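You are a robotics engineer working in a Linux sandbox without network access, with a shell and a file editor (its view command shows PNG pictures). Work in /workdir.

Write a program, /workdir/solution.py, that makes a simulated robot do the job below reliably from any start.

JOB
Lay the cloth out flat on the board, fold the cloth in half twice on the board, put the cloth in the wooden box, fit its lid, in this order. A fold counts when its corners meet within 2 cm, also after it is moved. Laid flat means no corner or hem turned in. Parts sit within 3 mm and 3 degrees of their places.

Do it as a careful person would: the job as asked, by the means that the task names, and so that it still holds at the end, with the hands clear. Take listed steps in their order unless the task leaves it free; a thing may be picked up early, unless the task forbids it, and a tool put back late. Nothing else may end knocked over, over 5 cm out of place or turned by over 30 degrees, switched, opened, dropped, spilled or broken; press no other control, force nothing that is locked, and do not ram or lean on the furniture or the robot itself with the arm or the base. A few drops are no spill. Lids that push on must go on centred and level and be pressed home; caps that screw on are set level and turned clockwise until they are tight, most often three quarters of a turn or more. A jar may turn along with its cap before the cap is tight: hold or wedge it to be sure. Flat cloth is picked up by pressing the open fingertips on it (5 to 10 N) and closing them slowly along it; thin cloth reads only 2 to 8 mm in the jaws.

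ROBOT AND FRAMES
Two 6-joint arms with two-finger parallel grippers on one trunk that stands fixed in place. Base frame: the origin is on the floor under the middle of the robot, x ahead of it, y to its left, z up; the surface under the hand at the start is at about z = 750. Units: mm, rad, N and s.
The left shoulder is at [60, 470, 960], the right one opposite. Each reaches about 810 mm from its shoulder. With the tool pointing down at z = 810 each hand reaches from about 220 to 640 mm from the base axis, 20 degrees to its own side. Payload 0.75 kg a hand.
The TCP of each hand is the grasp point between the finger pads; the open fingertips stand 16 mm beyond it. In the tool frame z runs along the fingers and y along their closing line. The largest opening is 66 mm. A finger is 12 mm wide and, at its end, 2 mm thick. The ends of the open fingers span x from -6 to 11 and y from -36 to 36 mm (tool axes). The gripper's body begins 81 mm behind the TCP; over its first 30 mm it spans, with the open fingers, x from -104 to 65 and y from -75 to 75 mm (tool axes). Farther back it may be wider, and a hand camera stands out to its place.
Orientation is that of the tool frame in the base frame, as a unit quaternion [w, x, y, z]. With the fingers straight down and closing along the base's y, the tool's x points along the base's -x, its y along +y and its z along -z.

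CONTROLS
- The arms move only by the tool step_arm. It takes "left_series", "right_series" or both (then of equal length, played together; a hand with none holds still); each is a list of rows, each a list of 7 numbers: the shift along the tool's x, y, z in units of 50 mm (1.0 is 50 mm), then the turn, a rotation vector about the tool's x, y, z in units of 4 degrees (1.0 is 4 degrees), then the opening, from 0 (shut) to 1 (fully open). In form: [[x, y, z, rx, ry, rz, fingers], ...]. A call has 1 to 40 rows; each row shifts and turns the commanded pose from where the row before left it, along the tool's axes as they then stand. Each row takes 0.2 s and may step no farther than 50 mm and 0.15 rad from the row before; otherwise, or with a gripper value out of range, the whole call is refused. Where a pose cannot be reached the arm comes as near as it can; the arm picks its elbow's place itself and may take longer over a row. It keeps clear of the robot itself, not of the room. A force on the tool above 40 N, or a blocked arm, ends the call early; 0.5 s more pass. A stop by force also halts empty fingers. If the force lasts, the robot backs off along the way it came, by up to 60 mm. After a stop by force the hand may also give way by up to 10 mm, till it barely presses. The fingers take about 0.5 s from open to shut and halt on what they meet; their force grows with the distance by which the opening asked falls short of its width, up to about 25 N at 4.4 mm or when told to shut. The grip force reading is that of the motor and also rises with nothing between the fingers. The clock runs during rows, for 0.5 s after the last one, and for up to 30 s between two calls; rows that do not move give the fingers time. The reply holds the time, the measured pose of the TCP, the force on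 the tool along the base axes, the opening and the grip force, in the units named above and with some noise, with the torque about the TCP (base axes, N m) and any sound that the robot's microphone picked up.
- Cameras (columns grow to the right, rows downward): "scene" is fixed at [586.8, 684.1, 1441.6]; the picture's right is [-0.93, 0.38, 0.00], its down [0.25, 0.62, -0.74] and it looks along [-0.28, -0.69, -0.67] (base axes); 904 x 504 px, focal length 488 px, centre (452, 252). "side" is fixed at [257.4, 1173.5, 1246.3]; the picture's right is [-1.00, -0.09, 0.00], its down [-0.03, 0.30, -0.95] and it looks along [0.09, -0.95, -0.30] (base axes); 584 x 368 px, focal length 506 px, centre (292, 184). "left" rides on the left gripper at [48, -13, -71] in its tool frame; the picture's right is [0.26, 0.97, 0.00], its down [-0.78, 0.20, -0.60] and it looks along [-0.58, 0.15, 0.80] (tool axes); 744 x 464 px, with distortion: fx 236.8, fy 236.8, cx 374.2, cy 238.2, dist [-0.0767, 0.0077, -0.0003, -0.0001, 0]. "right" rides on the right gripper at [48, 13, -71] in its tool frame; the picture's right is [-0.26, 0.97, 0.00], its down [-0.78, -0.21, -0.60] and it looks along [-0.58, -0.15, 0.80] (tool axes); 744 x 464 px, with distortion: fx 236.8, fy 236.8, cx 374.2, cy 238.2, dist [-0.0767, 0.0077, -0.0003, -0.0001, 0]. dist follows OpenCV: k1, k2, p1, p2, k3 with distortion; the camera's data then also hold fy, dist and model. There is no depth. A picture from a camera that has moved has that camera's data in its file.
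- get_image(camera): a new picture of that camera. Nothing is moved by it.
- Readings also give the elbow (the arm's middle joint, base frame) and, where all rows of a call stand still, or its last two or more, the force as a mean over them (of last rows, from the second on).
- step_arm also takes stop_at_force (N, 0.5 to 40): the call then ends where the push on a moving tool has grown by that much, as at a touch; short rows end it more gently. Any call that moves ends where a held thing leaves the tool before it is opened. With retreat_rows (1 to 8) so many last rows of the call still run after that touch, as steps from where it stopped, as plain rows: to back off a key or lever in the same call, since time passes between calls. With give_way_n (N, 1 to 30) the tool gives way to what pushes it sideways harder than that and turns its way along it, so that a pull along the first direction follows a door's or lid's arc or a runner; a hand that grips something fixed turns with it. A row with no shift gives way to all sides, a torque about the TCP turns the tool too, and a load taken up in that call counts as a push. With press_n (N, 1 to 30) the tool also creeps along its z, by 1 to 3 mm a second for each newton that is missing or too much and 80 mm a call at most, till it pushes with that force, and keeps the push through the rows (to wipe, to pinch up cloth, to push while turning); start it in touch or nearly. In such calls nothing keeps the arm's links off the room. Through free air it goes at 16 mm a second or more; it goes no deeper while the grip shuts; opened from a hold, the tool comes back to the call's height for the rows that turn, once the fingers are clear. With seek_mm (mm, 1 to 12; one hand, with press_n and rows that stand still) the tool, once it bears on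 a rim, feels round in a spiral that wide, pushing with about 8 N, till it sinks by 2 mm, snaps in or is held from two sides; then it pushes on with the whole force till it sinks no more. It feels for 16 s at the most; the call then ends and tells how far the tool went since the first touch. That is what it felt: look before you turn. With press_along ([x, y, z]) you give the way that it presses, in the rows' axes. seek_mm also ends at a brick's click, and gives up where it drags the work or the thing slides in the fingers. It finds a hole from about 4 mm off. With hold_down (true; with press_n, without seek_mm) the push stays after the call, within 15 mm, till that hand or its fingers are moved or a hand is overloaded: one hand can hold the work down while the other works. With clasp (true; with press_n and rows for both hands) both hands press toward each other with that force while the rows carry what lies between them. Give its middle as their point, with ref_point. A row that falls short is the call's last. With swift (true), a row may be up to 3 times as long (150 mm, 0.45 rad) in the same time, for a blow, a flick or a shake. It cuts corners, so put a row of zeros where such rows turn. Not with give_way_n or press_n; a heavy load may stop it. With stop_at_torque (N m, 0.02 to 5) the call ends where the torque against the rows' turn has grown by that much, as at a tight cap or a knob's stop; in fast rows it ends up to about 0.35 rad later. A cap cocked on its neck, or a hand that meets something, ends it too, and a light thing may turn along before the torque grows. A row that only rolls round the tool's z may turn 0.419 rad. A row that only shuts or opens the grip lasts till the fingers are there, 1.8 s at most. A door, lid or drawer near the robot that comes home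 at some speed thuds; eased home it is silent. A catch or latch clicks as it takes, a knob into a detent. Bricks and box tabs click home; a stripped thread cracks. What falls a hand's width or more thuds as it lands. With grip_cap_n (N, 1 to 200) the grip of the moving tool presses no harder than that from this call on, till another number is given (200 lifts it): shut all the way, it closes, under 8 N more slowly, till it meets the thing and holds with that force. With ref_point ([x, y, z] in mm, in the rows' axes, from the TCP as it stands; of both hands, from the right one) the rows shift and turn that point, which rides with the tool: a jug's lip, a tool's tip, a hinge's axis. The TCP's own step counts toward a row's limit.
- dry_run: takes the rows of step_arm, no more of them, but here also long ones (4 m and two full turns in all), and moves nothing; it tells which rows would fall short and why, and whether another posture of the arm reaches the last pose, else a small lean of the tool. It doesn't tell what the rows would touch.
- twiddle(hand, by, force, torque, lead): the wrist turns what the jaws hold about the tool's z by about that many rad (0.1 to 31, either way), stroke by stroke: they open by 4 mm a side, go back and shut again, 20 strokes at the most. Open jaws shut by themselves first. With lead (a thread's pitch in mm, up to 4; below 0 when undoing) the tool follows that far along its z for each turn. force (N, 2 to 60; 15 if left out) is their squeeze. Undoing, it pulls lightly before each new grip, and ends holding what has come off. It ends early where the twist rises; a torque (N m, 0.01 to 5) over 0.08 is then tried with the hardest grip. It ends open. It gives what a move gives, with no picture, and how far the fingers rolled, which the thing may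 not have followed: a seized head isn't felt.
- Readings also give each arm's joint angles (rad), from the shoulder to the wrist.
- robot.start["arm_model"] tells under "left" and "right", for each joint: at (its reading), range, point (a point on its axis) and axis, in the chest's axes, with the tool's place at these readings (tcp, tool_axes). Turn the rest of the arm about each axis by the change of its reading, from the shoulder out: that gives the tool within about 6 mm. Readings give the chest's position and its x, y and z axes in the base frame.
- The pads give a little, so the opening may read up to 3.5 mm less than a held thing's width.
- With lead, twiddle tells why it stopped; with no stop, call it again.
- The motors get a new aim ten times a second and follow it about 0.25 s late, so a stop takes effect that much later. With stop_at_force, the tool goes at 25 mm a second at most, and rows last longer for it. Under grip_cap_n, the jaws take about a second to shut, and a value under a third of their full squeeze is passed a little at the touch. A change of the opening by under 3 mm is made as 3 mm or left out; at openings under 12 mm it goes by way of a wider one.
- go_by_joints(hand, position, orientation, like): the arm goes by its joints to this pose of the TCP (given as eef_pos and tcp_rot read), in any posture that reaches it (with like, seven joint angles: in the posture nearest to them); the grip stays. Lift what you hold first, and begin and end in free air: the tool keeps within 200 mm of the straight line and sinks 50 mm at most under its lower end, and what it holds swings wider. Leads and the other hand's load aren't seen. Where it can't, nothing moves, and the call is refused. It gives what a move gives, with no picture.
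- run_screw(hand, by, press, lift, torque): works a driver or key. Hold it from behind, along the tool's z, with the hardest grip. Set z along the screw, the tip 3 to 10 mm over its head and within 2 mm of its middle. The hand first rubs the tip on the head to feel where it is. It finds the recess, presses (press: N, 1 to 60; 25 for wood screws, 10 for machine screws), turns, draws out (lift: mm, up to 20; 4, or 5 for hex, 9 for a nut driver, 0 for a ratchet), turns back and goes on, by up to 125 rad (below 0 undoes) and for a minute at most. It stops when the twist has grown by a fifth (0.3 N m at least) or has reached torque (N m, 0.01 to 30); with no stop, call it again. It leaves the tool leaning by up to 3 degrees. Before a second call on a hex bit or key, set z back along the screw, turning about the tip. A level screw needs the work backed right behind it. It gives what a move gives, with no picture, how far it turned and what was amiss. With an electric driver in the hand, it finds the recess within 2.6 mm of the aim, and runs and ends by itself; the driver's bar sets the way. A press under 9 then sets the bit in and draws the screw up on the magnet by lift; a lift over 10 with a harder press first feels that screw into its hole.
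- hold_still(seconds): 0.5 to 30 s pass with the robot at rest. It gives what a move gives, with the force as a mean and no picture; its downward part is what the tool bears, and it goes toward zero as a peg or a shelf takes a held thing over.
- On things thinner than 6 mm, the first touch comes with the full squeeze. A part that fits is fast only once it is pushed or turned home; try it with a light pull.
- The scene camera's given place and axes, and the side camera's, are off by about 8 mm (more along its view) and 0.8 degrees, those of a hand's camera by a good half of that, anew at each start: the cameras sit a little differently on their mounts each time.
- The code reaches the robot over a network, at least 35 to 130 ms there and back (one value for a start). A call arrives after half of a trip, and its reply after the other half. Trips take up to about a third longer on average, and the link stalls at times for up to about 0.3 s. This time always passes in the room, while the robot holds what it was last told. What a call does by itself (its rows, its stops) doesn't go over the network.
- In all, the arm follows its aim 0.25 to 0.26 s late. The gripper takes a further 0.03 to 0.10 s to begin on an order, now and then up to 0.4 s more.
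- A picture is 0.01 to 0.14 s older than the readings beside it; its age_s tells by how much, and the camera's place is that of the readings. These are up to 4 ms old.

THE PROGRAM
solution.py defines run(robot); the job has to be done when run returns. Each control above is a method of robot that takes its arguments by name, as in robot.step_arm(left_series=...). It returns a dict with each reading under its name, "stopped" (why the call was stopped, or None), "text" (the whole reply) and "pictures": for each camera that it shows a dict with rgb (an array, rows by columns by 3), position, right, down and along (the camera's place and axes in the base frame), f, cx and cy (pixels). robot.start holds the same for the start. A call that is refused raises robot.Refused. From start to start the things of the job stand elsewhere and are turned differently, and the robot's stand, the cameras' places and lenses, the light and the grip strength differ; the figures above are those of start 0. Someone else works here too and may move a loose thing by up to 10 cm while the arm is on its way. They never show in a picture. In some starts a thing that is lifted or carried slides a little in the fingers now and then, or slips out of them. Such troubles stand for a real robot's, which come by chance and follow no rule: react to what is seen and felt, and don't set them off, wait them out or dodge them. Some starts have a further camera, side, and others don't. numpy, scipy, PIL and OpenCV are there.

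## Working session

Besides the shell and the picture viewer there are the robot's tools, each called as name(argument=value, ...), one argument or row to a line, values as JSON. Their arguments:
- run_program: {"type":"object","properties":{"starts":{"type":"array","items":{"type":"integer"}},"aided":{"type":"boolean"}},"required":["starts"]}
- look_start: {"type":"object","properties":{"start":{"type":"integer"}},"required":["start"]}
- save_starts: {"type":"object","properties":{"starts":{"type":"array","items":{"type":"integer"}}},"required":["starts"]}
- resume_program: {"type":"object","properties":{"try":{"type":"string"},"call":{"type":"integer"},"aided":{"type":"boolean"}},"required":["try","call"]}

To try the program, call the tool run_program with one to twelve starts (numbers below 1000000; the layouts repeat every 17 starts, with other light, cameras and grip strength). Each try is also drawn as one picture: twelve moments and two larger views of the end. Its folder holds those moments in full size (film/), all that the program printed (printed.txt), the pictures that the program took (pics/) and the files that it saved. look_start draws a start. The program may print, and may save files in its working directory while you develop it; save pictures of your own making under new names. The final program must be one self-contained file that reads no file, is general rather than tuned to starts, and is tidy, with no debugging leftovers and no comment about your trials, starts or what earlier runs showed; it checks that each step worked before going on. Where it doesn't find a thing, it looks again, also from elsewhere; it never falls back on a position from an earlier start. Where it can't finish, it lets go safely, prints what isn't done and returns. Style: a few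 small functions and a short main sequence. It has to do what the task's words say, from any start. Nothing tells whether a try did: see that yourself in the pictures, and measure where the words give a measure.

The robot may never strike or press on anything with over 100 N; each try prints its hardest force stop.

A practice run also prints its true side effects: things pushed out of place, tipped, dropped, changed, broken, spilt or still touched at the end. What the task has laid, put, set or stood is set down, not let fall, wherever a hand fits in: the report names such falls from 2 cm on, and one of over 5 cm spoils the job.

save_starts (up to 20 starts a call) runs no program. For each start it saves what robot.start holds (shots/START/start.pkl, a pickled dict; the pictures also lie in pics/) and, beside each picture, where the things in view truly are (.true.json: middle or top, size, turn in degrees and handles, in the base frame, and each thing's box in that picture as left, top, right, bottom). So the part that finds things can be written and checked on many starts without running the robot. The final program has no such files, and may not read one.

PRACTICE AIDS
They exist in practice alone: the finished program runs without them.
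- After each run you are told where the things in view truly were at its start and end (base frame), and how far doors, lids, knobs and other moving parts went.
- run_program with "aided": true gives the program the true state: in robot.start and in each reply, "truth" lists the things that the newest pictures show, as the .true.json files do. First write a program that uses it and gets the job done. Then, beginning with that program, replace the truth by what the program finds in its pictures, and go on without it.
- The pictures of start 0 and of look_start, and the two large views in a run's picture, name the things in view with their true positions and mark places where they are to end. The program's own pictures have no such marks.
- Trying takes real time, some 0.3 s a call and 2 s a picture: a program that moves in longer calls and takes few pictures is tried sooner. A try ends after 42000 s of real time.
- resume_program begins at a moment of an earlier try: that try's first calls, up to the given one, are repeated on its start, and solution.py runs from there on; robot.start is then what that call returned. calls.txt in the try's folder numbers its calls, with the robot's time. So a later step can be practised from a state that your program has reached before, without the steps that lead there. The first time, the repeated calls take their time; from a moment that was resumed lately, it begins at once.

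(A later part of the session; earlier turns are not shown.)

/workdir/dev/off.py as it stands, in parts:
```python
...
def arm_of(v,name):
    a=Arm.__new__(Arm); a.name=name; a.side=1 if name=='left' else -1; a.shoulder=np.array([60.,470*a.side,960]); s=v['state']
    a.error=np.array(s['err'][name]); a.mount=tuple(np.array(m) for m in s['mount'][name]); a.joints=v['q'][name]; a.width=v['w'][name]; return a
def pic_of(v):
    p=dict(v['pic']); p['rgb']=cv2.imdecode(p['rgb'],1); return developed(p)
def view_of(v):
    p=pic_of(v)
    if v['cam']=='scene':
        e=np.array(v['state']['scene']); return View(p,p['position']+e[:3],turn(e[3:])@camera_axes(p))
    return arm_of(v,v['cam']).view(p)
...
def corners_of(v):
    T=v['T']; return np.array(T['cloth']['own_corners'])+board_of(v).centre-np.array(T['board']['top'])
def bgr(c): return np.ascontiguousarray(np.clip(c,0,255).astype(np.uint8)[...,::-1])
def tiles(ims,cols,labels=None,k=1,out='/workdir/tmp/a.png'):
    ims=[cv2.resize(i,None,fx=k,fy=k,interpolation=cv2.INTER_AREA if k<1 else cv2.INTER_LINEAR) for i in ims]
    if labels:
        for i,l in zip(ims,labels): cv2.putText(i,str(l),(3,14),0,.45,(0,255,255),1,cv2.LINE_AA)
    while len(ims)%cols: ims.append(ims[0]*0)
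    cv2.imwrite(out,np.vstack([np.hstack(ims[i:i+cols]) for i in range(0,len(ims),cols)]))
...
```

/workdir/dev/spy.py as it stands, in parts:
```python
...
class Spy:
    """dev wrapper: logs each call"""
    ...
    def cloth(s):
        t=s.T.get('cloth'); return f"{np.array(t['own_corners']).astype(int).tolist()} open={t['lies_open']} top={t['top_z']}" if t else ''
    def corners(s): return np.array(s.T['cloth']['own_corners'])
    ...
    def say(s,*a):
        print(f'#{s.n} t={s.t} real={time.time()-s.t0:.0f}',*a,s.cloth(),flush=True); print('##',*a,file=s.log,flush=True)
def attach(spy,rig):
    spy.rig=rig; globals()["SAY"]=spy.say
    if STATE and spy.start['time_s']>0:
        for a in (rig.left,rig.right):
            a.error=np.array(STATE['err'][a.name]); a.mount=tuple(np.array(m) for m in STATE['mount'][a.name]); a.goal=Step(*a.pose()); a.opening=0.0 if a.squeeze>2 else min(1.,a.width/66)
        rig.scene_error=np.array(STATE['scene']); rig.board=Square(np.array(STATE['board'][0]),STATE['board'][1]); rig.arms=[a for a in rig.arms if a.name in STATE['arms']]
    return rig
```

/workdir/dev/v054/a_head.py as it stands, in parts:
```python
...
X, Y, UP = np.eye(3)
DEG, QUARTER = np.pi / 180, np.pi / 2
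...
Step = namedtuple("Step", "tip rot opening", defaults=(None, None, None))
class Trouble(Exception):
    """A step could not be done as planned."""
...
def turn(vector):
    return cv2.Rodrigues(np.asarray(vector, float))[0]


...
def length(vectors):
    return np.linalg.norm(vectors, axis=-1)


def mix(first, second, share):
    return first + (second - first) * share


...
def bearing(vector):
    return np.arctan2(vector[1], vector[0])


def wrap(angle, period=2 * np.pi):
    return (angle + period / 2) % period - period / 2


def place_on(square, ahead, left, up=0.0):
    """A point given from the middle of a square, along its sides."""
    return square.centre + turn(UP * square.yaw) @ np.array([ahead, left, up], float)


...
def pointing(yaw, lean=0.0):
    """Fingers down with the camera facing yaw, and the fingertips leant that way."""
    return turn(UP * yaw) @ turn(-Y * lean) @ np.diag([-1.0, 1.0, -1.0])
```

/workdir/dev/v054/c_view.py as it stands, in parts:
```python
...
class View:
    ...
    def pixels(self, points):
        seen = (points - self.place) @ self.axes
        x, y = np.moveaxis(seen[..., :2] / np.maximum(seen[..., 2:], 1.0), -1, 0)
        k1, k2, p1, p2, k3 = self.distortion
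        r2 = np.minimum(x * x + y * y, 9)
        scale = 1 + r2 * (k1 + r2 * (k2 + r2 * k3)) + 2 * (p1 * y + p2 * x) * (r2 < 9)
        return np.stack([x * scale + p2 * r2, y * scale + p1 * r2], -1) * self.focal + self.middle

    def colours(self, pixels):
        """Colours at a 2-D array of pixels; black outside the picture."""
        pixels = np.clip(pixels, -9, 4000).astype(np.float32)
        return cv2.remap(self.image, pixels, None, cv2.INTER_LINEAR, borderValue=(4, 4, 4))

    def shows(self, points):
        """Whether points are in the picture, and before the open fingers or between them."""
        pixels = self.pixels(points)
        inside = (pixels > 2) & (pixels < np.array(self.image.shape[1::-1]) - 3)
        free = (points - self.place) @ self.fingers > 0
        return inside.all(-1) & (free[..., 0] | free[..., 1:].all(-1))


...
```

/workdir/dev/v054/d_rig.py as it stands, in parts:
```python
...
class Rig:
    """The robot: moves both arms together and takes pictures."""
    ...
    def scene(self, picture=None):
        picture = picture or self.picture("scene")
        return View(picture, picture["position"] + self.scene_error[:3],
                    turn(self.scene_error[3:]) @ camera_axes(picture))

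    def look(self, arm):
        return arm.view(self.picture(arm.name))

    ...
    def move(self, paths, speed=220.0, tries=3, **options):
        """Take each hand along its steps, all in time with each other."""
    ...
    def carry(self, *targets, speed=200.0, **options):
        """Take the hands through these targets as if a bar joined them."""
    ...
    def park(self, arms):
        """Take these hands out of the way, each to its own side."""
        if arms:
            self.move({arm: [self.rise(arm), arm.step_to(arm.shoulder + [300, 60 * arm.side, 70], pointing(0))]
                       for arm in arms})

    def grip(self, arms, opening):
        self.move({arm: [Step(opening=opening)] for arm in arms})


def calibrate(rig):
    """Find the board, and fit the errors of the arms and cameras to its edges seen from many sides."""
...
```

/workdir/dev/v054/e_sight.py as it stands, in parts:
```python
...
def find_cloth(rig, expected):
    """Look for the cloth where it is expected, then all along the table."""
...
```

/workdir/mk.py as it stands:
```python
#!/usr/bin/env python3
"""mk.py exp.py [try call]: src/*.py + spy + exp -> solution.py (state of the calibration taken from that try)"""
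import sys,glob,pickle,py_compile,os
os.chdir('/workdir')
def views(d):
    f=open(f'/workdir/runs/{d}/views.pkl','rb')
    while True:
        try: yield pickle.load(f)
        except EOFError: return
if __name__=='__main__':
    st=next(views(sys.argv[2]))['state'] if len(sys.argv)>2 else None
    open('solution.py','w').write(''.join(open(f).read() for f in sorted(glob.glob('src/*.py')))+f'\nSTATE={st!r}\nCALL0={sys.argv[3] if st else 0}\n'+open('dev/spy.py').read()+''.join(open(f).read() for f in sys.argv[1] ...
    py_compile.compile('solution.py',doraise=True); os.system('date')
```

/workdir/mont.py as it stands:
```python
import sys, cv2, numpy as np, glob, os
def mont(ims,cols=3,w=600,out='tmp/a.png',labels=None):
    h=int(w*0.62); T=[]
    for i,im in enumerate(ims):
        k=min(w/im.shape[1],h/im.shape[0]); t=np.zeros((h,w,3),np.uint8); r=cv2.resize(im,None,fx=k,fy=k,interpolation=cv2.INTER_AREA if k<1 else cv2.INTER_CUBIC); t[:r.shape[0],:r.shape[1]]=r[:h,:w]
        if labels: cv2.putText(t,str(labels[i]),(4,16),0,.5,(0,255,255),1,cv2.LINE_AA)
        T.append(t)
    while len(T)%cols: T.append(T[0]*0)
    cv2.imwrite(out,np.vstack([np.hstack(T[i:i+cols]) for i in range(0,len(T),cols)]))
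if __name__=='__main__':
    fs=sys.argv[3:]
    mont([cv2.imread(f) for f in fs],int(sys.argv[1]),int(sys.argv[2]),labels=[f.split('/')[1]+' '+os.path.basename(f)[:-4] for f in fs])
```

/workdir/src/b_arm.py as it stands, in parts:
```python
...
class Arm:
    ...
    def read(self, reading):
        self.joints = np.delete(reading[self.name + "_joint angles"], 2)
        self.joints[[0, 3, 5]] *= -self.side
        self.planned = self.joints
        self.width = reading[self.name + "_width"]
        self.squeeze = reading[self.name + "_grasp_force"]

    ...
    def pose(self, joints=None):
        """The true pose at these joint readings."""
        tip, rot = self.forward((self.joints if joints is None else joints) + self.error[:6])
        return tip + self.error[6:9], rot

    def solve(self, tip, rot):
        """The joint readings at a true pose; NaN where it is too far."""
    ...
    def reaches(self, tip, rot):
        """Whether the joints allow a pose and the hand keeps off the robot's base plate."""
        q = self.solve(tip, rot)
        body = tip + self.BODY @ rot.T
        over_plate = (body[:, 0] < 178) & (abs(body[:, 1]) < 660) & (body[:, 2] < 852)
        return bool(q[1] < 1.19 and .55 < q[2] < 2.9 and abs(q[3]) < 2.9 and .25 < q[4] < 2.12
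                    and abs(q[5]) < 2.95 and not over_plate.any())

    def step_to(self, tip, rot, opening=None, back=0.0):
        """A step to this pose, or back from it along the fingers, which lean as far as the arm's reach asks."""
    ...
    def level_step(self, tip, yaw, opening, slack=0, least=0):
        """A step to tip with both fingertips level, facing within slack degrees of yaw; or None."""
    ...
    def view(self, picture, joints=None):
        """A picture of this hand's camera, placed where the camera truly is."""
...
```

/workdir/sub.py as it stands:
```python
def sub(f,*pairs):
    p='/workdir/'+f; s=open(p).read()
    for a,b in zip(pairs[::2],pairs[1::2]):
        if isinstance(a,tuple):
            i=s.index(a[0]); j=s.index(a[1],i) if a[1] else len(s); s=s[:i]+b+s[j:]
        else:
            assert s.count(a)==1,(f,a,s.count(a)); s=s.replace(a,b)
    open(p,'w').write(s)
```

View /workdir/tmp/a.png

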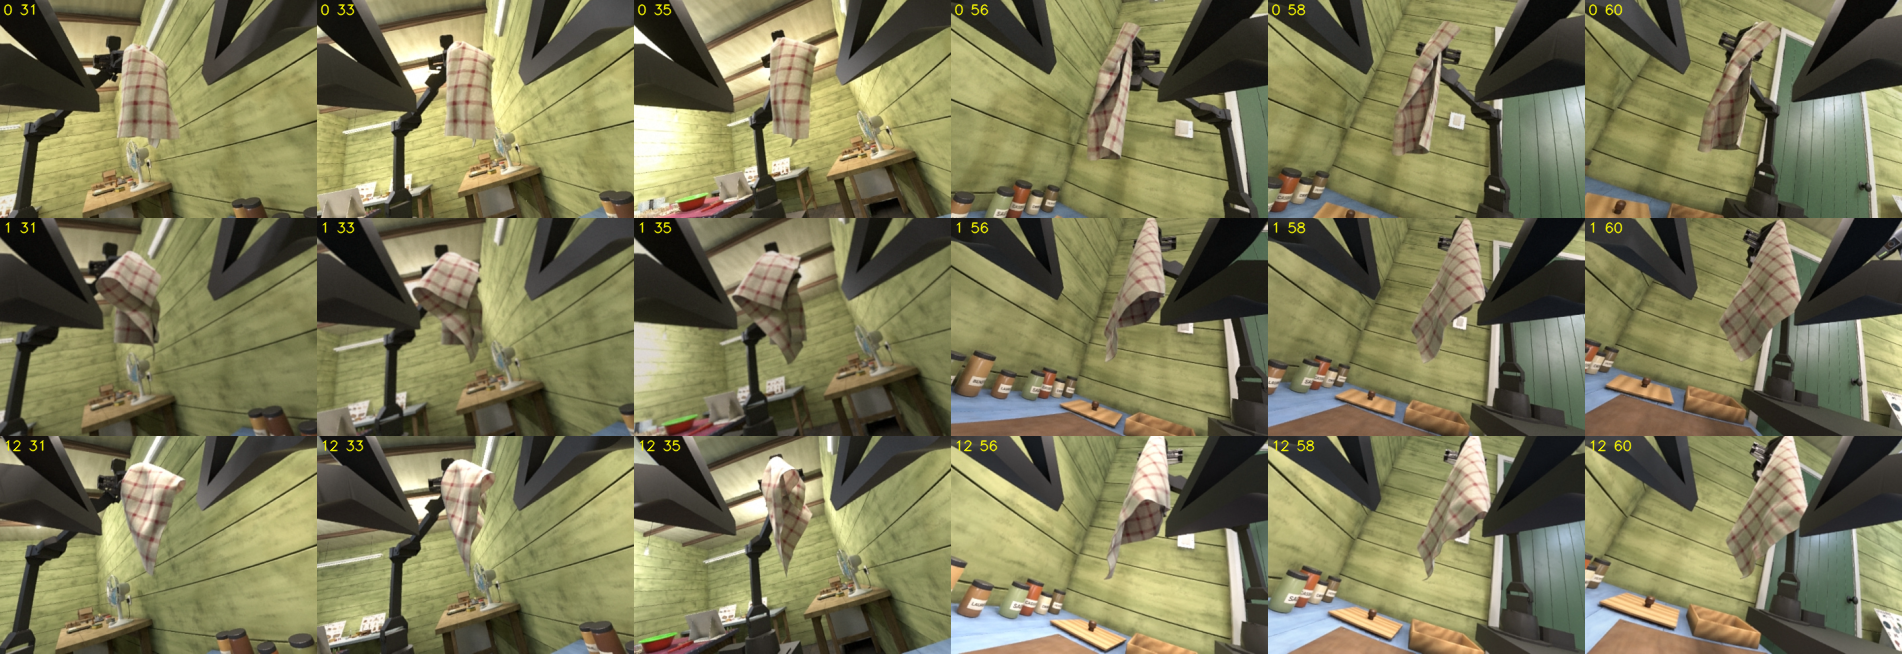

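```bash
cd /workdir && cat > dev/air.py <<'E'
P={'h':4,'v':'c'}
def sideways(arm,yaw=90,roll=0,lean=90): return pointing(-arm.side*yaw*DEG,lean*DEG)@turn(-UP*arm.side*roll*DEG)
def truth(rig): return rig.robot.corners()+rig.board.centre-rig.robot.T['board']['top']
def at(z,y=0): return np.array([410.,y,z])
def aloft(arm,yaw,z=1300,lean=80): return Step(at(z,80*arm.side),sideways(arm,yaw,0,lean))
def watch(arm,z=915): return Step(np.array([235.,arm.side*20,z]),sideways(arm,85,0,80),.1)
def grab(rig,cloth):
    arm=rig.left; mid=cloth.cells.mean(0); p=mix(mid,cloth.cells[length(cloth.cells-mid).argmax()],.4); hold=arm.level_step(p,-QUARTER*.6,1.0,60)
    rig.park([rig.right])
    for up in (16,8,0):
        rig.move({arm:[arm.step_to(p+UP*130,hold.rot,1.0),Step(p+UP*70,hold.rot),Step(p+UP*up,hold.rot)]},150)
        rig.move({arm:[Step(opening=0.),Step(),Step()]},grip_cap_n=10); SAY('grab',up,arm.width,arm.squeeze)
        if arm.holding: break
    rig.carry({arm:Step(p+UP*250,hold.rot)})
    rig.move({arm:[aloft(arm,50)]})
def clothy(view,points):
    c=view.colours(view.pixels(points)); r,g,b=np.moveaxis(c,-1,0)
    green=(g*g/(r*b)>1.22)|(b>1.12*r)
    return ~green, ~green&(r>60)&(r>1.08*b)
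def hull(shots,z0,z1):
    line=np.arange(-130,131,3.); G=np.stack(np.meshgrid(line,line,np.arange(z0,z1,3.),indexing='ij'),-1).reshape(len(line),-1,3)
    may,sure=np.moveaxis([clothy(v,tip+G@turn(UP*yaw).T) for v,tip,yaw in shots],1,0)
    return G[may.all(0)&(sure.sum(0)>=len(shots)-1)]
def scan(rig,upper,arm,z=1300,lean=80,eye=915,yaws=(-10,30,70,110)):
    shots=[]
    for yaw in yaws:
        rig.move({upper:[aloft(upper,y,z,lean) for y in (yaw-20*(yaw>0)+20*(yaw<0),yaw)]+[Step()]*8,arm:[watch(arm,eye)]},150)
        shots.append((rig.look(arm),upper.pose()[0],-upper.side*yaw*DEG))
        print(((truth(rig)-shots[-1][1])@turn(UP*shots[-1][2])).round().astype(int).tolist(),file=rig.robot.log)
    return shots,(truth(rig)-shots[-1][1])@turn(UP*shots[-1][2])
def yaw_to(rig,upper,now,yaw,z=1300,lean=80):
    rig.move({upper:[aloft(upper,y,z,lean) for y in np.linspace(now,yaw,7)[1:]]+[Step()]*5},150)
    return lambda p:upper.pose()[0]+turn(-UP*upper.side*yaw*DEG)@p
def take(rig,arm,tip,rot,pre=[]):
    if tip[2]<rig.board.centre[2]+122: raise Trouble('too low')
    rig.move({arm:pre+[arm.step_to(tip,rot,1.0,b) for b in (140,80)]+[Step()]}); rig.look(arm)
    rig.move({arm:[arm.step_to(tip,rot,1.0,b) for b in (40,0)]+[Step()]},100); rig.look(arm)
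    rig.move({arm:[Step(opening=0.),Step(),Step()]},grip_cap_n=10); rig.look(arm); t,R=arm.pose(); c=(truth(rig)-t)@R
    SAY('took',arm.width,arm.squeeze,c[length(c).argmin()])
    if not arm.holding: raise Trouble('missed')
def swap(rig,upper,arm,z,lean):
    span=min(length(upper.goal.tip-arm.goal.tip)-50,280)
    rig.move({a:[a.step_to(at(1080+k*np.cos(t)*span/2,a.side*np.sin(t)*span/2),r) for t,r in zip((.8,1.57),rots)] for a,k,rots in ((upper,1,[sideways(upper,70,0,70),sideways(upper,90,0,60)]),(arm,-1,[sideways(arm,90,135),sideways(arm,90,60)]))},150)
    rig.scene(); rig.grip([upper],1.0)
    rig.move({upper:[upper.step_to(upper.goal.tip+Y*upper.side*60+UP*40,upper.goal.rot),Step(np.array([250.,upper.side*130,1050]),sideways(upper,85,0,70))],arm:[arm.step_to(at(1130,arm.side*120),sideways(arm,90,0,80)),aloft(arm,60,z,lean)]},150)
    SAY('hung',arm.width,(truth(rig)-arm.pose()[0]).round().tolist())
def first_corner(rig):
    upper,arm=rig.left,rig.right
    shots,T=scan(rig,upper,arm); H=hull(shots,-450,-150); low=H[H[:,2]<np.sort(H[:,2])[4]+4].mean(0); SAY('lowest',low,T[T[:,2].argmin()])
    S=H[abs(H[:,2]-low[2]-25)<6][:,:2]; ax=np.linalg.svd(S-S.mean(0))[2][0]
    yaw=np.clip(50+wrap(bearing(ax)-QUARTER-50*DEG,np.pi)/DEG,-10,110); W=yaw_to(rig,upper,110,yaw)
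    rot=sideways(arm,85,180); take(rig,arm,W(low)+UP*22+rot[:,2]*10,rot)
    swap(rig,upper,arm,1300,80)
def hem(rig,d=100):
    upper,arm=rig.right,rig.left
    shots,T=scan(rig,upper,arm); H=hull(shots,-460,-250); low=H[H[:,2]<np.sort(H[:,2])[4]+4].mean(0); SAY('lowest',low,T[T[:,2].argmin()])
    S=H[abs(length(H-low)-d)<3]; S=S[S[:,2]<low[2]+.8*d]; D=length(S[:,None]-S); ends=S[list(np.unravel_index(D.argmax(),D.shape))]
    ends=[S[length(S-e)<8].mean(0) for e in ends]; SAY('ends',np.array(ends)-low)
    need=[wrap(90*DEG-bearing(e-low)-50*DEG)/DEG for e in ends]; k=np.argmin(np.abs(need)); yaw=50+np.clip(need[k],-60,60); rest=np.clip(need[k]-(yaw-50),-25,25)
    SAY('need',np.round(need),yaw,rest)
    W=yaw_to(rig,upper,110,yaw); rot=sideways(arm,90+rest,180); take(rig,arm,W(ends[k])+rot[:,2]*30,rot)
    swap(rig,upper,arm,1180,45)
    shots,T=scan(rig,arm,upper,1180,45,1150); SAY('wing',T[length(T).argmin()])
E
cat > dev/e23.py <<'E'
def run(robot):
    spy=Spy(robot); rig=attach(spy,Rig(spy))
    try:
        calibrate(rig); grab(rig,find_cloth(rig,place_on(rig.board,0,300)))
        first_corner(rig); hem(rig)
    except Exception: import traceback; spy.say(traceback.format_exc()[-300:])
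    print(' '*3000)
E
python3 - <<'E'
exec(open('/workdir/dev/off.py').read()); exec(open('/workdir/dev/air.py').read())
V=list(mk.views('056_start12')); v=V[0]
for n in ('right','left'):
  a=arm_of(v,n)
  def t(tag,s): print(n,tag,(a.solve(*s[:2])/DEG).round(),a.reaches(*s[:2]))
  for yaw in (-10,30,50,110): t(yaw,aloft(a,yaw))
  for yaw in (-10,110): t(yaw,aloft(a,yaw,1180,45))
  t('watch',watch(a)); t('watch',watch(a,1150)); t('swap',Step(at(1080,140*a.side),sideways(a,90,60)));t('take',Step(at(890,-80*a.side),sideways(a,65,180)));t('take',Step(at(890,-80*a.side),sideways(a,115,180)))
  w=a.view(pic_of(next(x for x in V if x['cam']==n)),a.solve(*watch(a)[:2])); print(w.place,bearing(at(0,-80*a.side)-w.place)/DEG)
  print(w.pixels(np.array([at(z,-80*a.side)+k*np.array([-75,-75*a.side,0]) for z in (860,1000,1200) for k in (-1,0,1)])).round().reshape(3,-1))
# colour statistics
for s in (1,2,6,12):
  for v in mk.views(f'056_start{s}'):
    if v['n'] in(50,75):
      im=pic_of(v)['smooth']; r,g,b=np.moveaxis(im,-1,0); k=g*g/r/b; w=view_of(v); c=corners_of(v).mean(0); p=w.pixels(c).astype(int); sl=np.s_[p[1]-12:p[1]+12,p[0]-25:p[0]+25]
      print(s,v['n'],np.percentile(k[sl],[1,50,99]).round(2).tolist(),np.percentile((r/b)[sl],[1,50]).round(2).tolist(),np.percentile(k[170:190,300:440],[1,10,50]).round(2).tolist())
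E
```

```text
right -10 [ 70.  24.  40. -73.  86.  63.] True
right 30 [ 57.  -4.  80. -48.  37.  50.] True
right 50 [ 45.  -7.  83.  14.  24. -10.] True
right 110 [ 22.  31.  28.  84.  92. -60.] False
right -10 [ 62.  28.  34. -39.  98.  59.] True
right 110 [ 30.  35.  23.  50. 105. -60.] False
right watch [  54.   20.  135.  150.   58. -166.] True
right watch [  54.  -12.  117.  102.   29. -105.] True
right swap [ 16.  11. 111. 104.  75. -65.] True
right take [ 52.  46.  96. 170.  53.   8.] False
right take [ 37.  67.  49. 100.  78.  63.] True
[ 216.  -115.5  877.7] 45.20872198910591
[[ 60. 202. 195. 157. 297. 128.]
 [163. 330. 260. 277. 336. 237.]
 [257. 428. 321. 379. 373. 337.]]
left -10 [-74.  24.  40.  80.  85. -63.] True
left 30 [-62.  -4.  80.  55.  36. -50.] True
left 50 [-49.  -8.  83.  -4.  22.   7.] True
left 110 [-26.  29.  32. -76.  88.  62.] True
left -10 [-66.  28.  35.  46.  96. -60.] True
left 110 [-33.  32.  29. -43. 100.  62.] False
left watch [ -59.   19.  136. -145.   55.  167.] True
left watch [-59. -13. 117. -94.  25. 104.] True
left swap [-19.  11. 112. -97.  72.  65.] True
left take [ -56.   45.   98. -164.   51.   -7.] True
left take [-40.  65.  53. -94.  75. -60.] True
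[216.5 107.7 880.3] -44.11883611079367
[[694. 201. 554. 153. 449. 123.]
 [585. 330. 486. 276. 408. 235.]
 [487. 427. 423. 378. 370. 336.]]
1 50 [0.55, 1.02, 1.07] [1.2, 1.26] [0.91, 1.07, 1.53]
1 75 [0.63, 1.04, 1.13] [1.2, 1.27] [0.7, 0.96, 1.45]
2 50 [0.48, 1.02, 1.09] [1.11, 1.16] [0.87, 1.01, 1.52]
6 50 [0.51, 1.07, 1.12] [1.15, 1.2] [1.0, 1.09, 1.57]
6 75 [0.62, 1.03, 1.09] [1.16, 1.23] [0.87, 1.02, 1.52]
12 50 [0.69, 1.03, 1.06] [1.16, 1.19] [0.89, 1.02, 1.5]
12 75 [0.68, 1.04, 1.12] [1.12, 1.22] [0.87, 0.99, 1.5]
```

```bash
cd /workdir && sed -i 's/yaws=(-10,30,70,110)/yaws=(-10,28,66,104)/; s/rig,upper,110,yaw/rig,upper,104,yaw/g; s/DEG,-10,110)/DEG,-10,104)/; s/need\[k\],-60,60/need[k],-60,54/; s/>1.22)/>1.27)/; s/(yaw-50),-25,25/(yaw-50),-18,22/' dev/air.py && ./mk.py dev/air.py+dev/e23.py
```

```text
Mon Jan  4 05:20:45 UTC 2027
```

run_program(
  starts=[0,1,2,5],
  aided=true,
)

```text
start 0: the program ran to its end; ended at 73 s after 37 calls; force stops 0; side effects: paste cloth is still touched; picture: runs/057_start0/film.png
truly, at the start (base frame, mm): cloth middle [456.0, 279.0, 765.0], its own corners [[426.0, 346.0, 745.0], [372.0, 281.0, 751.0], [552.0, 269.0, 745.0], [464.0, 349.0, 746.0]], 23% lying open; board top [398.0, -69.0, 750.0], turned -91.0 degrees; cloth box top [301.0, -417.0, 750.0], turned -91.0 degrees; wooden lid middle [562.0, -417.0, 766.0], turned -73.0 degrees; wooden box middle [301.0, -417.0, 767.0], turned -91.0 degrees
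truly, at the end (base frame, mm): cloth middle [395.0, 81.0, 1227.0], its own corners [[460.0, 125.0, 1212.0], [398.0, 97.0, 1121.0], [349.0, 84.0, 1055.0], [404.0, 74.0, 1253.0]], 10% lying open; board top [398.0, -69.0, 750.0], turned -91.0 degrees; cloth box top [301.0, -417.0, 750.0], turned -91.0 degrees; wooden lid middle [562.0, -417.0, 766.0], turned -73.0 degrees; wooden box middle [301.0, -417.0, 767.0], turned -91.0 degrees

start 1: the program ran to its end; ended at 87 s after 43 calls; force stops 0; side effects: paste cloth is still touched; picture: runs/057_start1/film.png
truly, at the start (base frame, mm): cloth middle [465.0, 190.0, 755.0], its own corners [[426.0, 253.0, 739.0], [370.0, 185.0, 748.0], [577.0, 173.0, 739.0], [466.0, 266.0, 740.0]], 26% lying open; board top [434.0, -149.0, 744.0], turned -91.0 degrees; cloth box top [337.0, -497.0, 744.0], turned -91.0 degrees; wooden lid middle [604.0, -496.0, 760.0], turned 99.0 degrees; wooden box middle [337.0, -497.0, 760.0], turned -91.0 degrees
truly, at the end (base frame, mm): cloth middle [416.0, 64.0, 1234.0], its own corners [[452.0, 81.0, 1201.0], [410.0, 64.0, 1127.0], [444.0, 36.0, 1079.0], [429.0, 96.0, 1256.0]], 10% lying open; board top [434.0, -149.0, 744.0], turned -91.0 degrees; cloth box top [337.0, -497.0, 744.0], turned -91.0 degrees; wooden lid middle [604.0, -496.0, 760.0], turned 99.0 degrees; juniper jar middle [816.0, -3.0, 785.0], turned -103.0 degrees; myrrh jar middle [803.0, 99.0, 776.0], turned -111.0 degrees

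start 2: the program ran to its end; ended at 102 s after 49 calls; force stops 0; side effects: none; picture: runs/057_start2/film.png
truly, at the start (base frame, mm): cloth middle [427.0, 351.0, 755.0], its own corners [[405.0, 417.0, 734.0], [342.0, 364.0, 741.0], [535.0, 308.0, 734.0], [442.0, 409.0, 734.0]], 22% lying open; board top [421.0, -32.0, 739.0], turned -91.0 degrees; cloth box top [324.0, -381.0, 739.0], turned -91.0 degrees; wooden lid middle [600.0, -383.0, 755.0], turned -117.0 degrees; wooden box middle [324.0, -381.0, 755.0], turned -91.0 degrees
truly, at the end (base frame, mm): cloth middle [428.0, 351.0, 754.0], its own corners [[405.0, 417.0, 734.0], [342.0, 364.0, 741.0], [538.0, 308.0, 734.0], [442.0, 409.0, 734.0]], 23% lying open; board top [421.0, -32.0, 739.0], turned -91.0 degrees; cloth box top [324.0, -381.0, 739.0], turned -91.0 degrees; wooden lid middle [600.0, -383.0, 755.0], turned -117.0 degrees; laurel jar middle [793.0, -69.0, 771.0], turned -91.0 degrees; benzoin jar middle [809.0, 29.0, 788.0], turned -74.0 degrees; juniper jar middle [803.0, 114.0, 780.0], turned -103.0 degrees; wooden box middle [324.0, -381.0, 755.0], turned -91.0 degrees; myrrh jar middle [790.0, 216.0, 771.0], turned -111.0 degrees; sage jar middle [782.0, -195.0, 780.0], turned -89.0 degrees

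start 5: the program ran to its end; ended at 87 s after 43 calls; force stops 0; side effects: paste cloth is still touched; picture: runs/057_start5/film.png
truly, at the start (base frame, mm): cloth middle [425.0, 282.0, 755.0], its own corners [[371.0, 321.0, 740.0], [341.0, 250.0, 742.0], [534.0, 302.0, 740.0], [398.0, 356.0, 741.0]], 24% lying open; board top [431.0, -74.0, 745.0], turned -85.0 degrees; cloth box top [370.0, -430.0, 745.0], turned -85.0 degrees; wooden lid middle [656.0, -426.0, 761.0], turned 100.0 degrees; wooden box middle [370.0, -430.0, 761.0], turned -85.0 degrees
truly, at the end (base frame, mm): cloth middle [408.0, 75.0, 1159.0], its own corners [[403.0, 120.0, 977.0], [446.0, -7.0, 1065.0], [446.0, 98.0, 1232.0], [450.0, 110.0, 1098.0]], 14% lying open; board top [431.0, -74.0, 745.0], turned -85.0 degrees; cloth box top [370.0, -430.0, 745.0], turned -85.0 degrees; wooden lid middle [656.0, -426.0, 761.0], turned 100.0 degrees; juniper jar middle [796.0, 111.0, 786.0], turned -97.0 degrees; benzoin jar middle [810.0, 27.0, 794.0], turned -68.0 degrees; myrrh jar middle [773.0, 211.0, 777.0], turned -105.0 degrees; laurel jar middle [805.0, -73.0, 777.0], turned -86.0 degrees; clove jar middle [765.0, 305.0, 794.0], turned -90.0 degrees
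```

```bash
cd /workdir && cat > pq <<'E'
#!/bin/bash
# pq RUN [regex]: printed lines without the cloth's truth
for d in $(ls -d runs/$1_* | sort -V); do echo "== ${d#*start}"; sed -E 's/ \[\[-?[0-9]+, .*open.*//; s/ t=\S+ real=[0-9]+//; s/\.0\b//g; s/array//g; s/np.float64//g; s/  +/ /g; s/\[ /[/g' $d/printed.txt | grep -v "^ *$" | grep -E "${2:-.}" | cut -c1-${3:-170}; done
E
chmod +x pq; ./pq 057
```

```text
== 0
#24 grab 16 11.1 10
#36 lowest [69.9 -15.5 -448.6] [1.2 -62. -242.7]
solution.py:1213: RuntimeWarning: Mean of empty slice.
 S=H[abs(H[:,2]-low[2]-25)<6][:,:2]; ax=np.linalg.svd(S-S.mean(0))[2][0]
numpy/_core/_methods.py:136: RuntimeWarning: invalid value encountered in d
 ret = um.true_divide(
#37 W(low)+UP*22+rot[:,2]*10,rot)
 ~~~~^^^^^^^^^^^^^^^^^^^^^^^^^^^^^^^^^^^^^^
 File "solution.py", line 1198, in take
 if tip[2]<rig.board.centre[2]+122: raise Trouble('too low')
 ^^^^^^^^^^^^^^^^^^^^^^^^
<run_path>.Trouble: too low
== 1
#24 grab 16 9.9 12.7
#36 lowest [76.2 -26.9 -447.7] [43.1 33.3 -215.9]
solution.py:1213: RuntimeWarning: Mean of empty slice.
 S=H[abs(H[:,2]-low[2]-25)<6][:,:2]; ax=np.linalg.svd(S-S.mean(0))[2][0]
numpy/_core/_methods.py:136: RuntimeWarning: invalid value encountered in d
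 ret = um.true_divide(
#43 took 0.6 0.1 [210.4 58.9 26.4]
#43 deways(arm,85,180); take(rig,arm,W(low)+UP*22+rot[:,2]*10,rot)
 ~~~~^^^^^^^^^^^^^^^^^^^^^^^^^^^^^^^^^^^^^^
 File "solution.py", line 1203, in take
 if not arm.holding: raise Trouble('missed')
 ^^^^^^^^^^^^^^^^^^^^^^^
<run_path>.Trouble: missed
== 2
#24 grab 16 0.4 0
#27 grab 8 0 0
#30 grab 0 0 0.1
#42 lowest [47.3 -2.2 -448.9] [-325.8 -88.3 -566.1]
solution.py:1213: RuntimeWarning: Mean of empty slice.
 S=H[abs(H[:,2]-low[2]-25)<6][:,:2]; ax=np.linalg.svd(S-S.mean(0))[2][0]
numpy/_core/_methods.py:136: RuntimeWarning: invalid value encountered in d
 ret = um.true_divide(
#49 took 0 16.5 [-136.1 105.6 276.3]
#49 deways(arm,85,180); take(rig,arm,W(low)+UP*22+rot[:,2]*10,rot)
 ~~~~^^^^^^^^^^^^^^^^^^^^^^^^^^^^^^^^^^^^^^
 File "solution.py", line 1203, in take
 if not arm.holding: raise Trouble('missed')
 ^^^^^^^^^^^^^^^^^^^^^^^
<run_path>.Trouble: missed
== 5
#24 grab 16 2.1 10.7
#36 lowest [33.7 -1.1 -448.7] [-33.7 -9.5 -324.8]
solution.py:1213: RuntimeWarning: Mean of empty slice.
 S=H[abs(H[:,2]-low[2]-25)<6][:,:2]; ax=np.linalg.svd(S-S.mean(0))[2][0]
numpy/_core/_methods.py:136: RuntimeWarning: invalid value encountered in d
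 ret = um.true_divide(
#43 took 0 0 [104.9 -13.8 56.1]
#43 deways(arm,85,180); take(rig,arm,W(low)+UP*22+rot[:,2]*10,rot)
 ~~~~^^^^^^^^^^^^^^^^^^^^^^^^^^^^^^^^^^^^^^
 File "solution.py", line 1203, in take
 if not arm.holding: raise Trouble('missed')
 ^^^^^^^^^^^^^^^^^^^^^^^
<run_path>.Trouble: missed
```

```bash
cd /workdir && cat > tmp/v7.py <<'E'
"""v7.py dirs from to: scan pictures with the cloth mask's outline"""
exec(open('/workdir/dev/off.py').read())
ims=[];L=[]
for d in sys.argv[1].split(','):
  for v in mk.views(d):
    if 'scan' in v['where'] and int(sys.argv[2])<=v['n']<=int(sys.argv[3]):
      p=pic_of(v); r,g,b=np.moveaxis(p['smooth'],-1,0); m=(g*g/r/b<1.27)&(r>60)&(r>1.08*b); im=bgr(p['rgb']); im[m&~ndimage.binary_erosion(m)]=(255,0,255)
      for q in view_of(v).pixels(corners_of(v)): cv2.circle(im,tuple(int(k) for k in np.clip(q,-99,999)),2,(255,0,0),-1)
      im=im[150:,:400] if v['cam']=='right' else im[150:,-400:]
      ims.append(im[::-1,::-1].copy()); L.append(f"{d[9:]} {v['n']}")
tiles(ims,4,L)
E
python3 tmp/v7.py 057_start0,057_start1,057_start5 0 99
```

```text
(no output)
```

View /workdir/tmp/a.png

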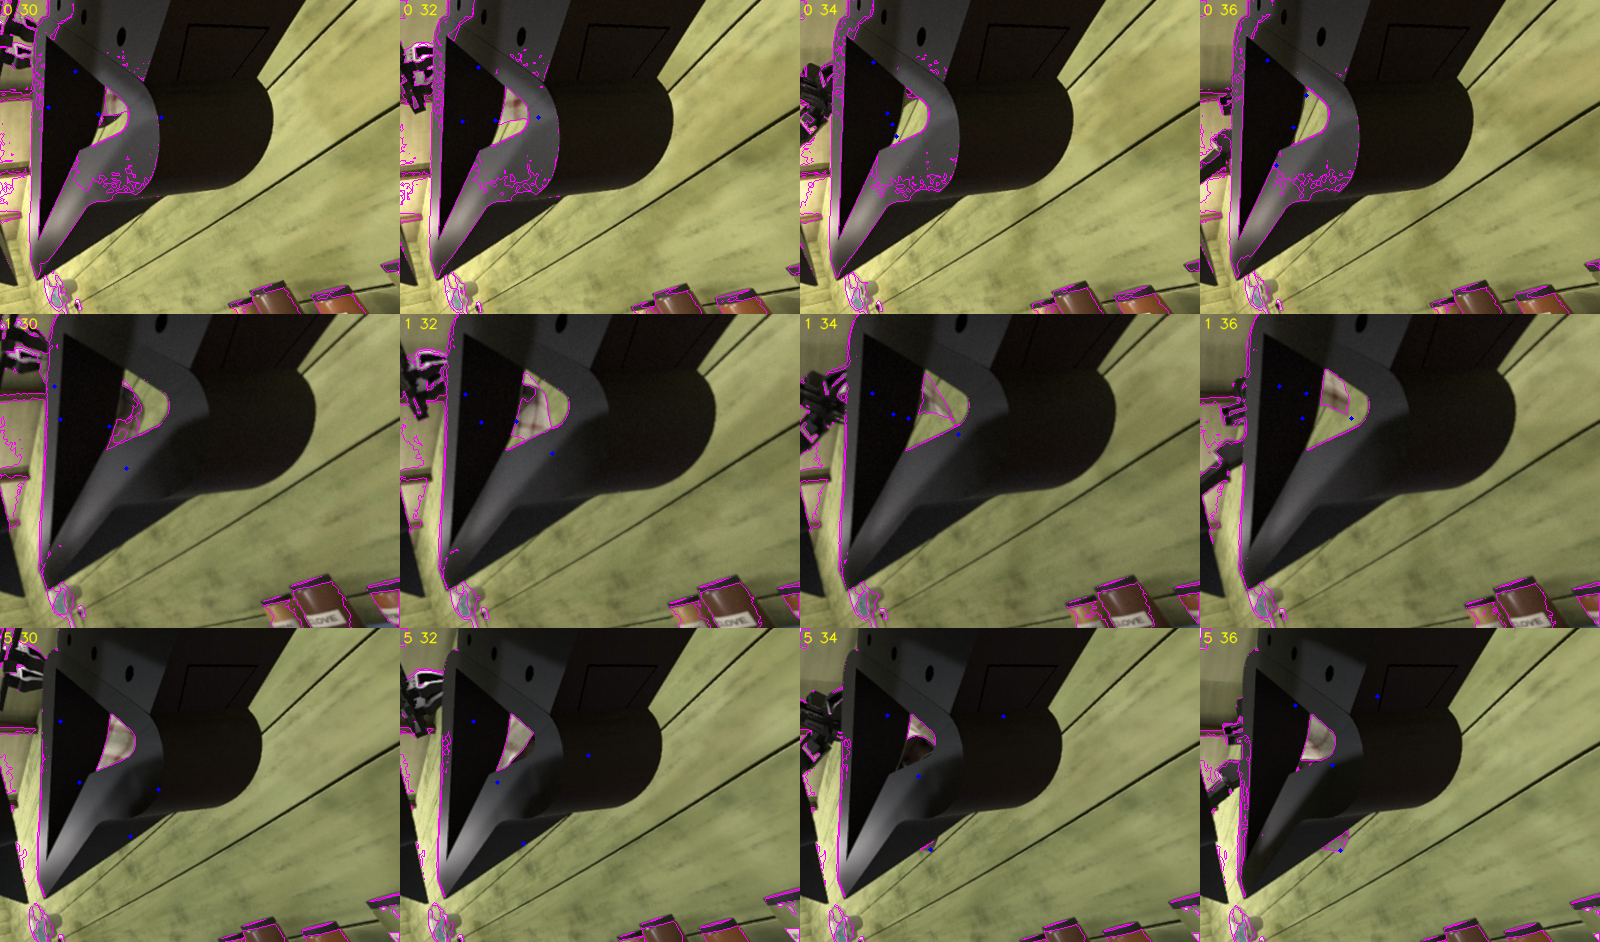

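```bash
cd /workdir && python3 - <<'E'
from sub import sub
sub('dev/air.py',"def at(z,y=0): return np.array([410.,y,z])","def at(z,y=0): return np.array([400.,y,z])",
"z=1300,lean=80): return Step(at(z,80*arm.side)","z=1330,lean=80,y=110): return Step(at(z,y*arm.side)",
"Step(np.array([235.,arm.side*20,z]),sideways(arm,85,0,80),.1)","Step(np.array([298.,arm.side*100,z]),sideways(arm,70,80,90),1.)",
"cloth.cells[length(cloth.cells-mid).argmax()],.4)","cloth.cells[length(cloth.cells-mid).argmax()],0)","(16,8,0)","(22,12,3)",
"    rig.carry({arm:Step(p+UP*250","    if not arm.holding: raise Trouble('no grab')\n    rig.carry({arm:Step(p+UP*250",
"    return ~green, ~green&(r>60)&(r>1.08*b)","    shown=view.shows(points)\n    return ~green|~shown, ~green&(r>40)&(r>1.08*b)&shown",
"    return G[may.all(0)&(sure.sum(0)>=len(shots)-1)]","    parts=ndimage.label((may.all(0)&(sure.sum(0)>=len(shots)-1)).reshape(len(line),len(line),-1),np.ones((3,3,3)))[0].reshape(len(line),-1)\n    return G[parts==np.bincount(parts.ravel())[1:].argmax()+1]",
"z=1300,lean=80,eye=915","z=1330,lean=80,eye=915",
"yaw,z=1300,lean=80):\n    rig.move({upper:[aloft(upper,y,z,lean) for","yaw,z=1270,lean=80):\n    rig.move({upper:[aloft(upper,y,z,lean,60) for",
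"    upper,arm=rig.left,rig.right\n","    upper,arm=rig.left,rig.right; rig.move({arm:[Step(np.array([300.,arm.side*150,1020]),sideways(arm,85,40,60))]})\n",
"Step(np.array([250.,upper.side*130,1050]),sideways(upper,85,0,70))","Step(np.array([300.,upper.side*150,1050]),sideways(upper,85,40,70))")
E
python3 - <<'E'
exec(open('/workdir/dev/off.py').read()); exec(open('/workdir/dev/air.py').read())
V=list(mk.views('056_start12')); v=V[0]
for n in ('right','left'):
  a=arm_of(v,n)
  def t(tag,s): print(n,tag,(a.solve(*s[:2])/DEG).round(),a.reaches(*s[:2]))
  for yaw in (-10,104): t(yaw,aloft(a,yaw)); t(yaw,aloft(a,yaw,1270,80,60))
  t('watch',watch(a)); t('watch',watch(a,1150))
  for eye in (915,1150):
    w=a.view(pic_of(next(x for x in V if x['cam']==n)),a.solve(*watch(a,eye)[:2])); print(w.place,bearing(at(0,-110*a.side)-w.place)/DEG)
    for z in (900,1000,1100,1200): print(z,''.join('#' if w.shows(at(z,-110*a.side)+k*np.array([-.84,-.54*a.side,0])) else '.' for k in range(-160,161,10)))
E
./mk.py dev/air.py+dev/e23.py
```

```text
right -10 [ 70.  19.  43. -73.  87.  60.] True
right -10 [ 72.  25.  44. -74.  87.  69.] True
right 104 [ 20.  20.  40.  82.  89. -61.] True
right 104 [ 26.  19.  54.  81.  80. -72.] True
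right watch [ 43.  24. 144. 158.  80. -96.] True
right watch [ 43. -19. 131. 133.  33. -55.] True
[ 216.4 -164.8  916.2] 56.25176087219389
900 ################################.
1000 ###############################..
1100 .............##################..
1200 ..............################...
[ 216.4 -164.8 1151.2] 56.2517608721939
900 ......###########################
1000 .......##########################
1100 ################################.
1200 ###############################..
left -10 [-74.  19.  43.  80.  85. -60.] True
left -10 [-76.  25.  45.  81.  85. -68.] True
left 104 [-23.  19.  42. -75.  86.  61.] True
left 104 [-29.  18.  56. -74.  77.  73.] True
left watch [ -47.   24.  145. -153.   78.   97.] True
left watch [ -47.  -20.  132. -127.   29.   55.] True
[222.4 159.3 917. ] -56.594691707533904
900 ###############################..
1000 ##############################...
1100 .............#################...
1200 ..............###############....
[ 222.4  159.3 1152. ] -56.5946917075339
900 ......###########################
1000 .......##########################
1100 ###############################..
1200 ##############################...
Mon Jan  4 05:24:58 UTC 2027
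```

```bash
cd /workdir && sed -i 's/shots,T=scan(rig,upper,arm); H=hull(shots,-450,-150)/shots,T=scan(rig,upper,arm,eye=1000); H=hull(shots,-430,-150)/' dev/air.py && ./mk.py dev/air.py+dev/e23.py
```

```text
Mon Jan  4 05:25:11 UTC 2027
```

run_program(
  starts=[0,1,2,6],
  aided=true,
)

```text
start 0: the program ran to its end; ended at 88 s after 43 calls; force stops 0; side effects: paste cloth is still touched; picture: runs/058_start0/film.png
truly, at the start (base frame, mm): cloth middle [456.0, 279.0, 765.0], its own corners [[426.0, 346.0, 745.0], [372.0, 281.0, 751.0], [552.0, 269.0, 745.0], [464.0, 349.0, 746.0]], 23% lying open; board top [398.0, -69.0, 750.0], turned -91.0 degrees; cloth box top [301.0, -417.0, 750.0], turned -91.0 degrees; wooden lid middle [562.0, -417.0, 766.0], turned -73.0 degrees; wooden box middle [301.0, -417.0, 767.0], turned -91.0 degrees
truly, at the end (base frame, mm): cloth middle [411.0, 59.0, 1162.0], its own corners [[335.0, 47.0, 1063.0], [444.0, 46.0, 1002.0], [427.0, 72.0, 1111.0], [369.0, 69.0, 1173.0]], 13% lying open; board top [398.0, -69.0, 750.0], turned -91.0 degrees; cloth box top [301.0, -417.0, 750.0], turned -91.0 degrees; wooden lid middle [562.0, -417.0, 766.0], turned -73.0 degrees; juniper jar middle [780.0, 77.0, 791.0], turned -103.0 degrees; benzoin jar middle [786.0, -8.0, 799.0], turned -74.0 degrees; myrrh jar middle [768.0, 178.0, 782.0], turned -111.0 degrees; laurel jar middle [770.0, -107.0, 782.0], turned -91.0 degrees

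start 1: the program ran to its end; ended at 160 s after 76 calls; force stops 0; side effects: paste cloth is still touched; picture: runs/058_start1/film.png
truly, at the start (base frame, mm): cloth middle [465.0, 190.0, 755.0], its own corners [[426.0, 253.0, 739.0], [370.0, 185.0, 748.0], [577.0, 173.0, 739.0], [466.0, 266.0, 740.0]], 26% lying open; board top [434.0, -149.0, 744.0], turned -91.0 degrees; cloth box top [337.0, -497.0, 744.0], turned -91.0 degrees; wooden lid middle [604.0, -496.0, 760.0], turned 99.0 degrees; wooden box middle [337.0, -497.0, 760.0], turned -91.0 degrees
truly, at the end (base frame, mm): cloth middle [407.0, 126.0, 1008.0], its own corners [[446.0, 127.0, 993.0], [396.0, 134.0, 815.0], [386.0, 74.0, 879.0], [430.0, 157.0, 1157.0]], 13% lying open; board top [434.0, -149.0, 744.0], turned -91.0 degrees; cloth box top [337.0, -497.0, 744.0], turned -91.0 degrees; wooden lid middle [604.0, -496.0, 760.0], turned 99.0 degrees

start 2: the program ran to its end; ended at 87 s after 43 calls; force stops 0; side effects: paste cloth is still touched; picture: runs/058_start2/film.png
truly, at the start (base frame, mm): cloth middle [427.0, 351.0, 755.0], its own corners [[405.0, 417.0, 734.0], [342.0, 364.0, 741.0], [535.0, 308.0, 734.0], [442.0, 409.0, 734.0]], 22% lying open; board top [421.0, -32.0, 739.0], turned -91.0 degrees; cloth box top [324.0, -381.0, 739.0], turned -91.0 degrees; wooden lid middle [600.0, -383.0, 755.0], turned -117.0 degrees; wooden box middle [324.0, -381.0, 755.0], turned -91.0 degrees
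truly, at the end (base frame, mm): cloth middle [419.0, 62.0, 1186.0], its own corners [[373.0, 107.0, 1056.0], [452.0, 54.0, 1036.0], [416.0, 115.0, 1152.0], [438.0, 69.0, 1192.0]], 12% lying open; board top [421.0, -32.0, 739.0], turned -91.0 degrees; cloth box top [324.0, -381.0, 739.0], turned -91.0 degrees; wooden lid middle [600.0, -383.0, 755.0], turned -117.0 degrees

start 6: the program ran to its end; ended at 132 s after 63 calls; force stops 0; side effects: paste cloth is still touched; picture: runs/058_start6/film.png
truly, at the start (base frame, mm): cloth middle [356.0, 301.0, 768.0], its own corners [[333.0, 369.0, 747.0], [271.0, 315.0, 758.0], [458.0, 265.0, 748.0], [373.0, 369.0, 750.0]], 23% lying open; board top [438.0, -94.0, 752.0], turned -84.0 degrees; cloth box top [384.0, -452.0, 752.0], turned -84.0 degrees; wooden lid middle [663.0, -409.0, 768.0], turned -90.0 degrees; wooden box middle [384.0, -452.0, 769.0], turned -84.0 degrees
truly, at the end (base frame, mm): cloth middle [396.0, -60.0, 1080.0], its own corners [[428.0, -75.0, 1024.0], [416.0, -94.0, 1303.0], [381.0, -118.0, 996.0], [347.0, -53.0, 879.0]], 16% lying open; board top [438.0, -94.0, 752.0], turned -84.0 degrees; cloth box top [384.0, -452.0, 752.0], turned -84.0 degrees; wooden lid middle [663.0, -409.0, 768.0], turned -90.0 degrees; benzoin jar middle [815.0, 14.0, 801.0], turned -67.0 degrees
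```

```bash
cd /workdir && ./pq 058 '#|Trouble|Error'
```

```text
== 0
#24 grab 22 2.7 10.5
#36 lowest [44.2 -28.9 -251.1] [60.8 -28.3 -263.1]
#43 took 0 11.8 [-35.2 -1.5 -5.9]
#43 deways(arm,85,180); take(rig,arm,W(low)+UP*22+rot[:,2]*10,rot)
 if not arm.holding: raise Trouble('missed')
<run_path>.Trouble: missed
== 1
#24 grab 22 11 9.2
#36 lowest [-14.3 -40.8 -288. ] [-7.5 -40.1 -291.5]
#43 took 1.9 11.1 [-21.3 1.4 -14.5]
#48 hung 1.9 [[-49, -19, -255], [-8, -16, 24], [-17, 20, -279], [30, 0, -412]]
#56 lowest [21.8 -43.7 -415.8] [31.2 -31.8 -411.1]
#56 ends [[-72.2 -32. 61.7]
#56 need [-164. -12.] 38.14177585350129 -1.7763568394002505e-15
#63 took 1.8 11 [-66.4 6.7 36.1]
#68 hung 1.8 [[-10, 51, -184], [-10, 19, -362], [33, -32, -301], [-3, 50, -29]]
#76 wing [-51.2 18.8 -22.8]
== 2
#24 grab 22 10.6 7.5
#36 lowest [35. -4.4 -229.8] [47.5 -2.7 -233.3]
#43 took 0 0 [-21.4 21.2 9.3]
#43 deways(arm,85,180); take(rig,arm,W(low)+UP*22+rot[:,2]*10,rot)
 if not arm.holding: raise Trouble('missed')
<run_path>.Trouble: missed
== 6
#24 grab 22 3.2 11.5
#36 lowest [19.6 -49.4 -241.9] [32.9 -65.3 -251.8]
#43 took 2 10 [-30.4 3.8 -30.8]
#48 hung 1.8 [[31, -33, -242], [-1, -39, 36], [-41, -2, -266], [-3, 41, -389]]
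#56 lowest [15.7 54.6 -380. ] [14.2 52.5 -388.7]
#56 ends [[-55.1 -38.2 74.3]
#56 need [-175. 111.] 104 22
#63 took 0.5 0.1 [43.6 -18. 69.5]
#63 rm,W(ends[k])+rot[:,2]*30,rot)
 if not arm.holding: raise Trouble('missed')
<run_path>.Trouble: missed
```

```bash
cd /workdir && cat > tmp/v7.py <<'E'
"""v7.py dirs from to: scan pictures with the cloth mask's outline"""
exec(open('/workdir/dev/off.py').read())
ims=[];L=[]
for d in sys.argv[1].split(','):
  for v in mk.views(d):
    if 'scan' in v['where'] and int(sys.argv[2])<=v['n']<=int(sys.argv[3]):
      p=pic_of(v); r,g,b=np.moveaxis(p['smooth'],-1,0); m=(g*g/r/b<1.27)&(r>40)&(r>1.08*b); im=bgr(p['rgb']); im[m&~ndimage.binary_erosion(m)]=(255,0,255)
      for q in view_of(v).pixels(corners_of(v)): cv2.circle(im,tuple(int(k) for k in np.clip(q,-99,999)),2,(255,0,0),-1)
      q=view_of(v).pixels(arm_of(v,'left' if v['cam']=='right' else 'right').pose()[0]); cv2.circle(im,tuple(int(k) for k in np.clip(q,-99,999)),3,(0,255,255),-1)
      ims.append(np.rot90(im[:240,200:700] if v['cam']=='right' else im[:240,44:544],-1 if v['cam']=='left' else 1).copy()); L.append(f"{d[9:]} {v['n']}")
tiles(ims,8,L)
E
python3 tmp/v7.py 058_start1,058_start6,058_start0 0 99; grep -h "^\[\[" runs/058_start1/log.txt
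```

```text
[[47, -28, -236], [-5, -35, -290], [-3, 34, -207], [-33, 9, -148]]
[[49, -28, -234], [-1, -34, -289], [-1, 34, -206], [-32, 11, -147]]
[[43, -37, -234], [-7, -41, -288], [0, 29, -205], [-32, 9, -147]]
[[42, -37, -236], [-7, -40, -291], [1, 28, -207], [-32, 10, -149]]
[[-32, 30, -258], [-20, -5, 21], [25, 16, -279], [25, -43, -412]]
[[-37, 29, -258], [-19, -3, 22], [23, 24, -278], [30, -38, -411]]
[[-40, 33, -257], [-21, 1, 21], [23, 28, -280], [29, -36, -411]]
[[-38, 33, -257], [-21, 5, 21], [24, 22, -281], [31, -32, -411]]
[[-47, 31, -187], [-16, 6, -364], [44, 3, -301], [-47, 14, -24]]
[[-38, 36, -188], [-17, -1, -364], [43, 1, -301], [-47, 19, -23]]
[[-27, 41, -186], [-19, -8, -364], [40, -3, -300], [-48, 20, -22]]
[[-26, 42, -187], [-21, -8, -365], [40, -4, -301], [-51, 19, -23]]
```

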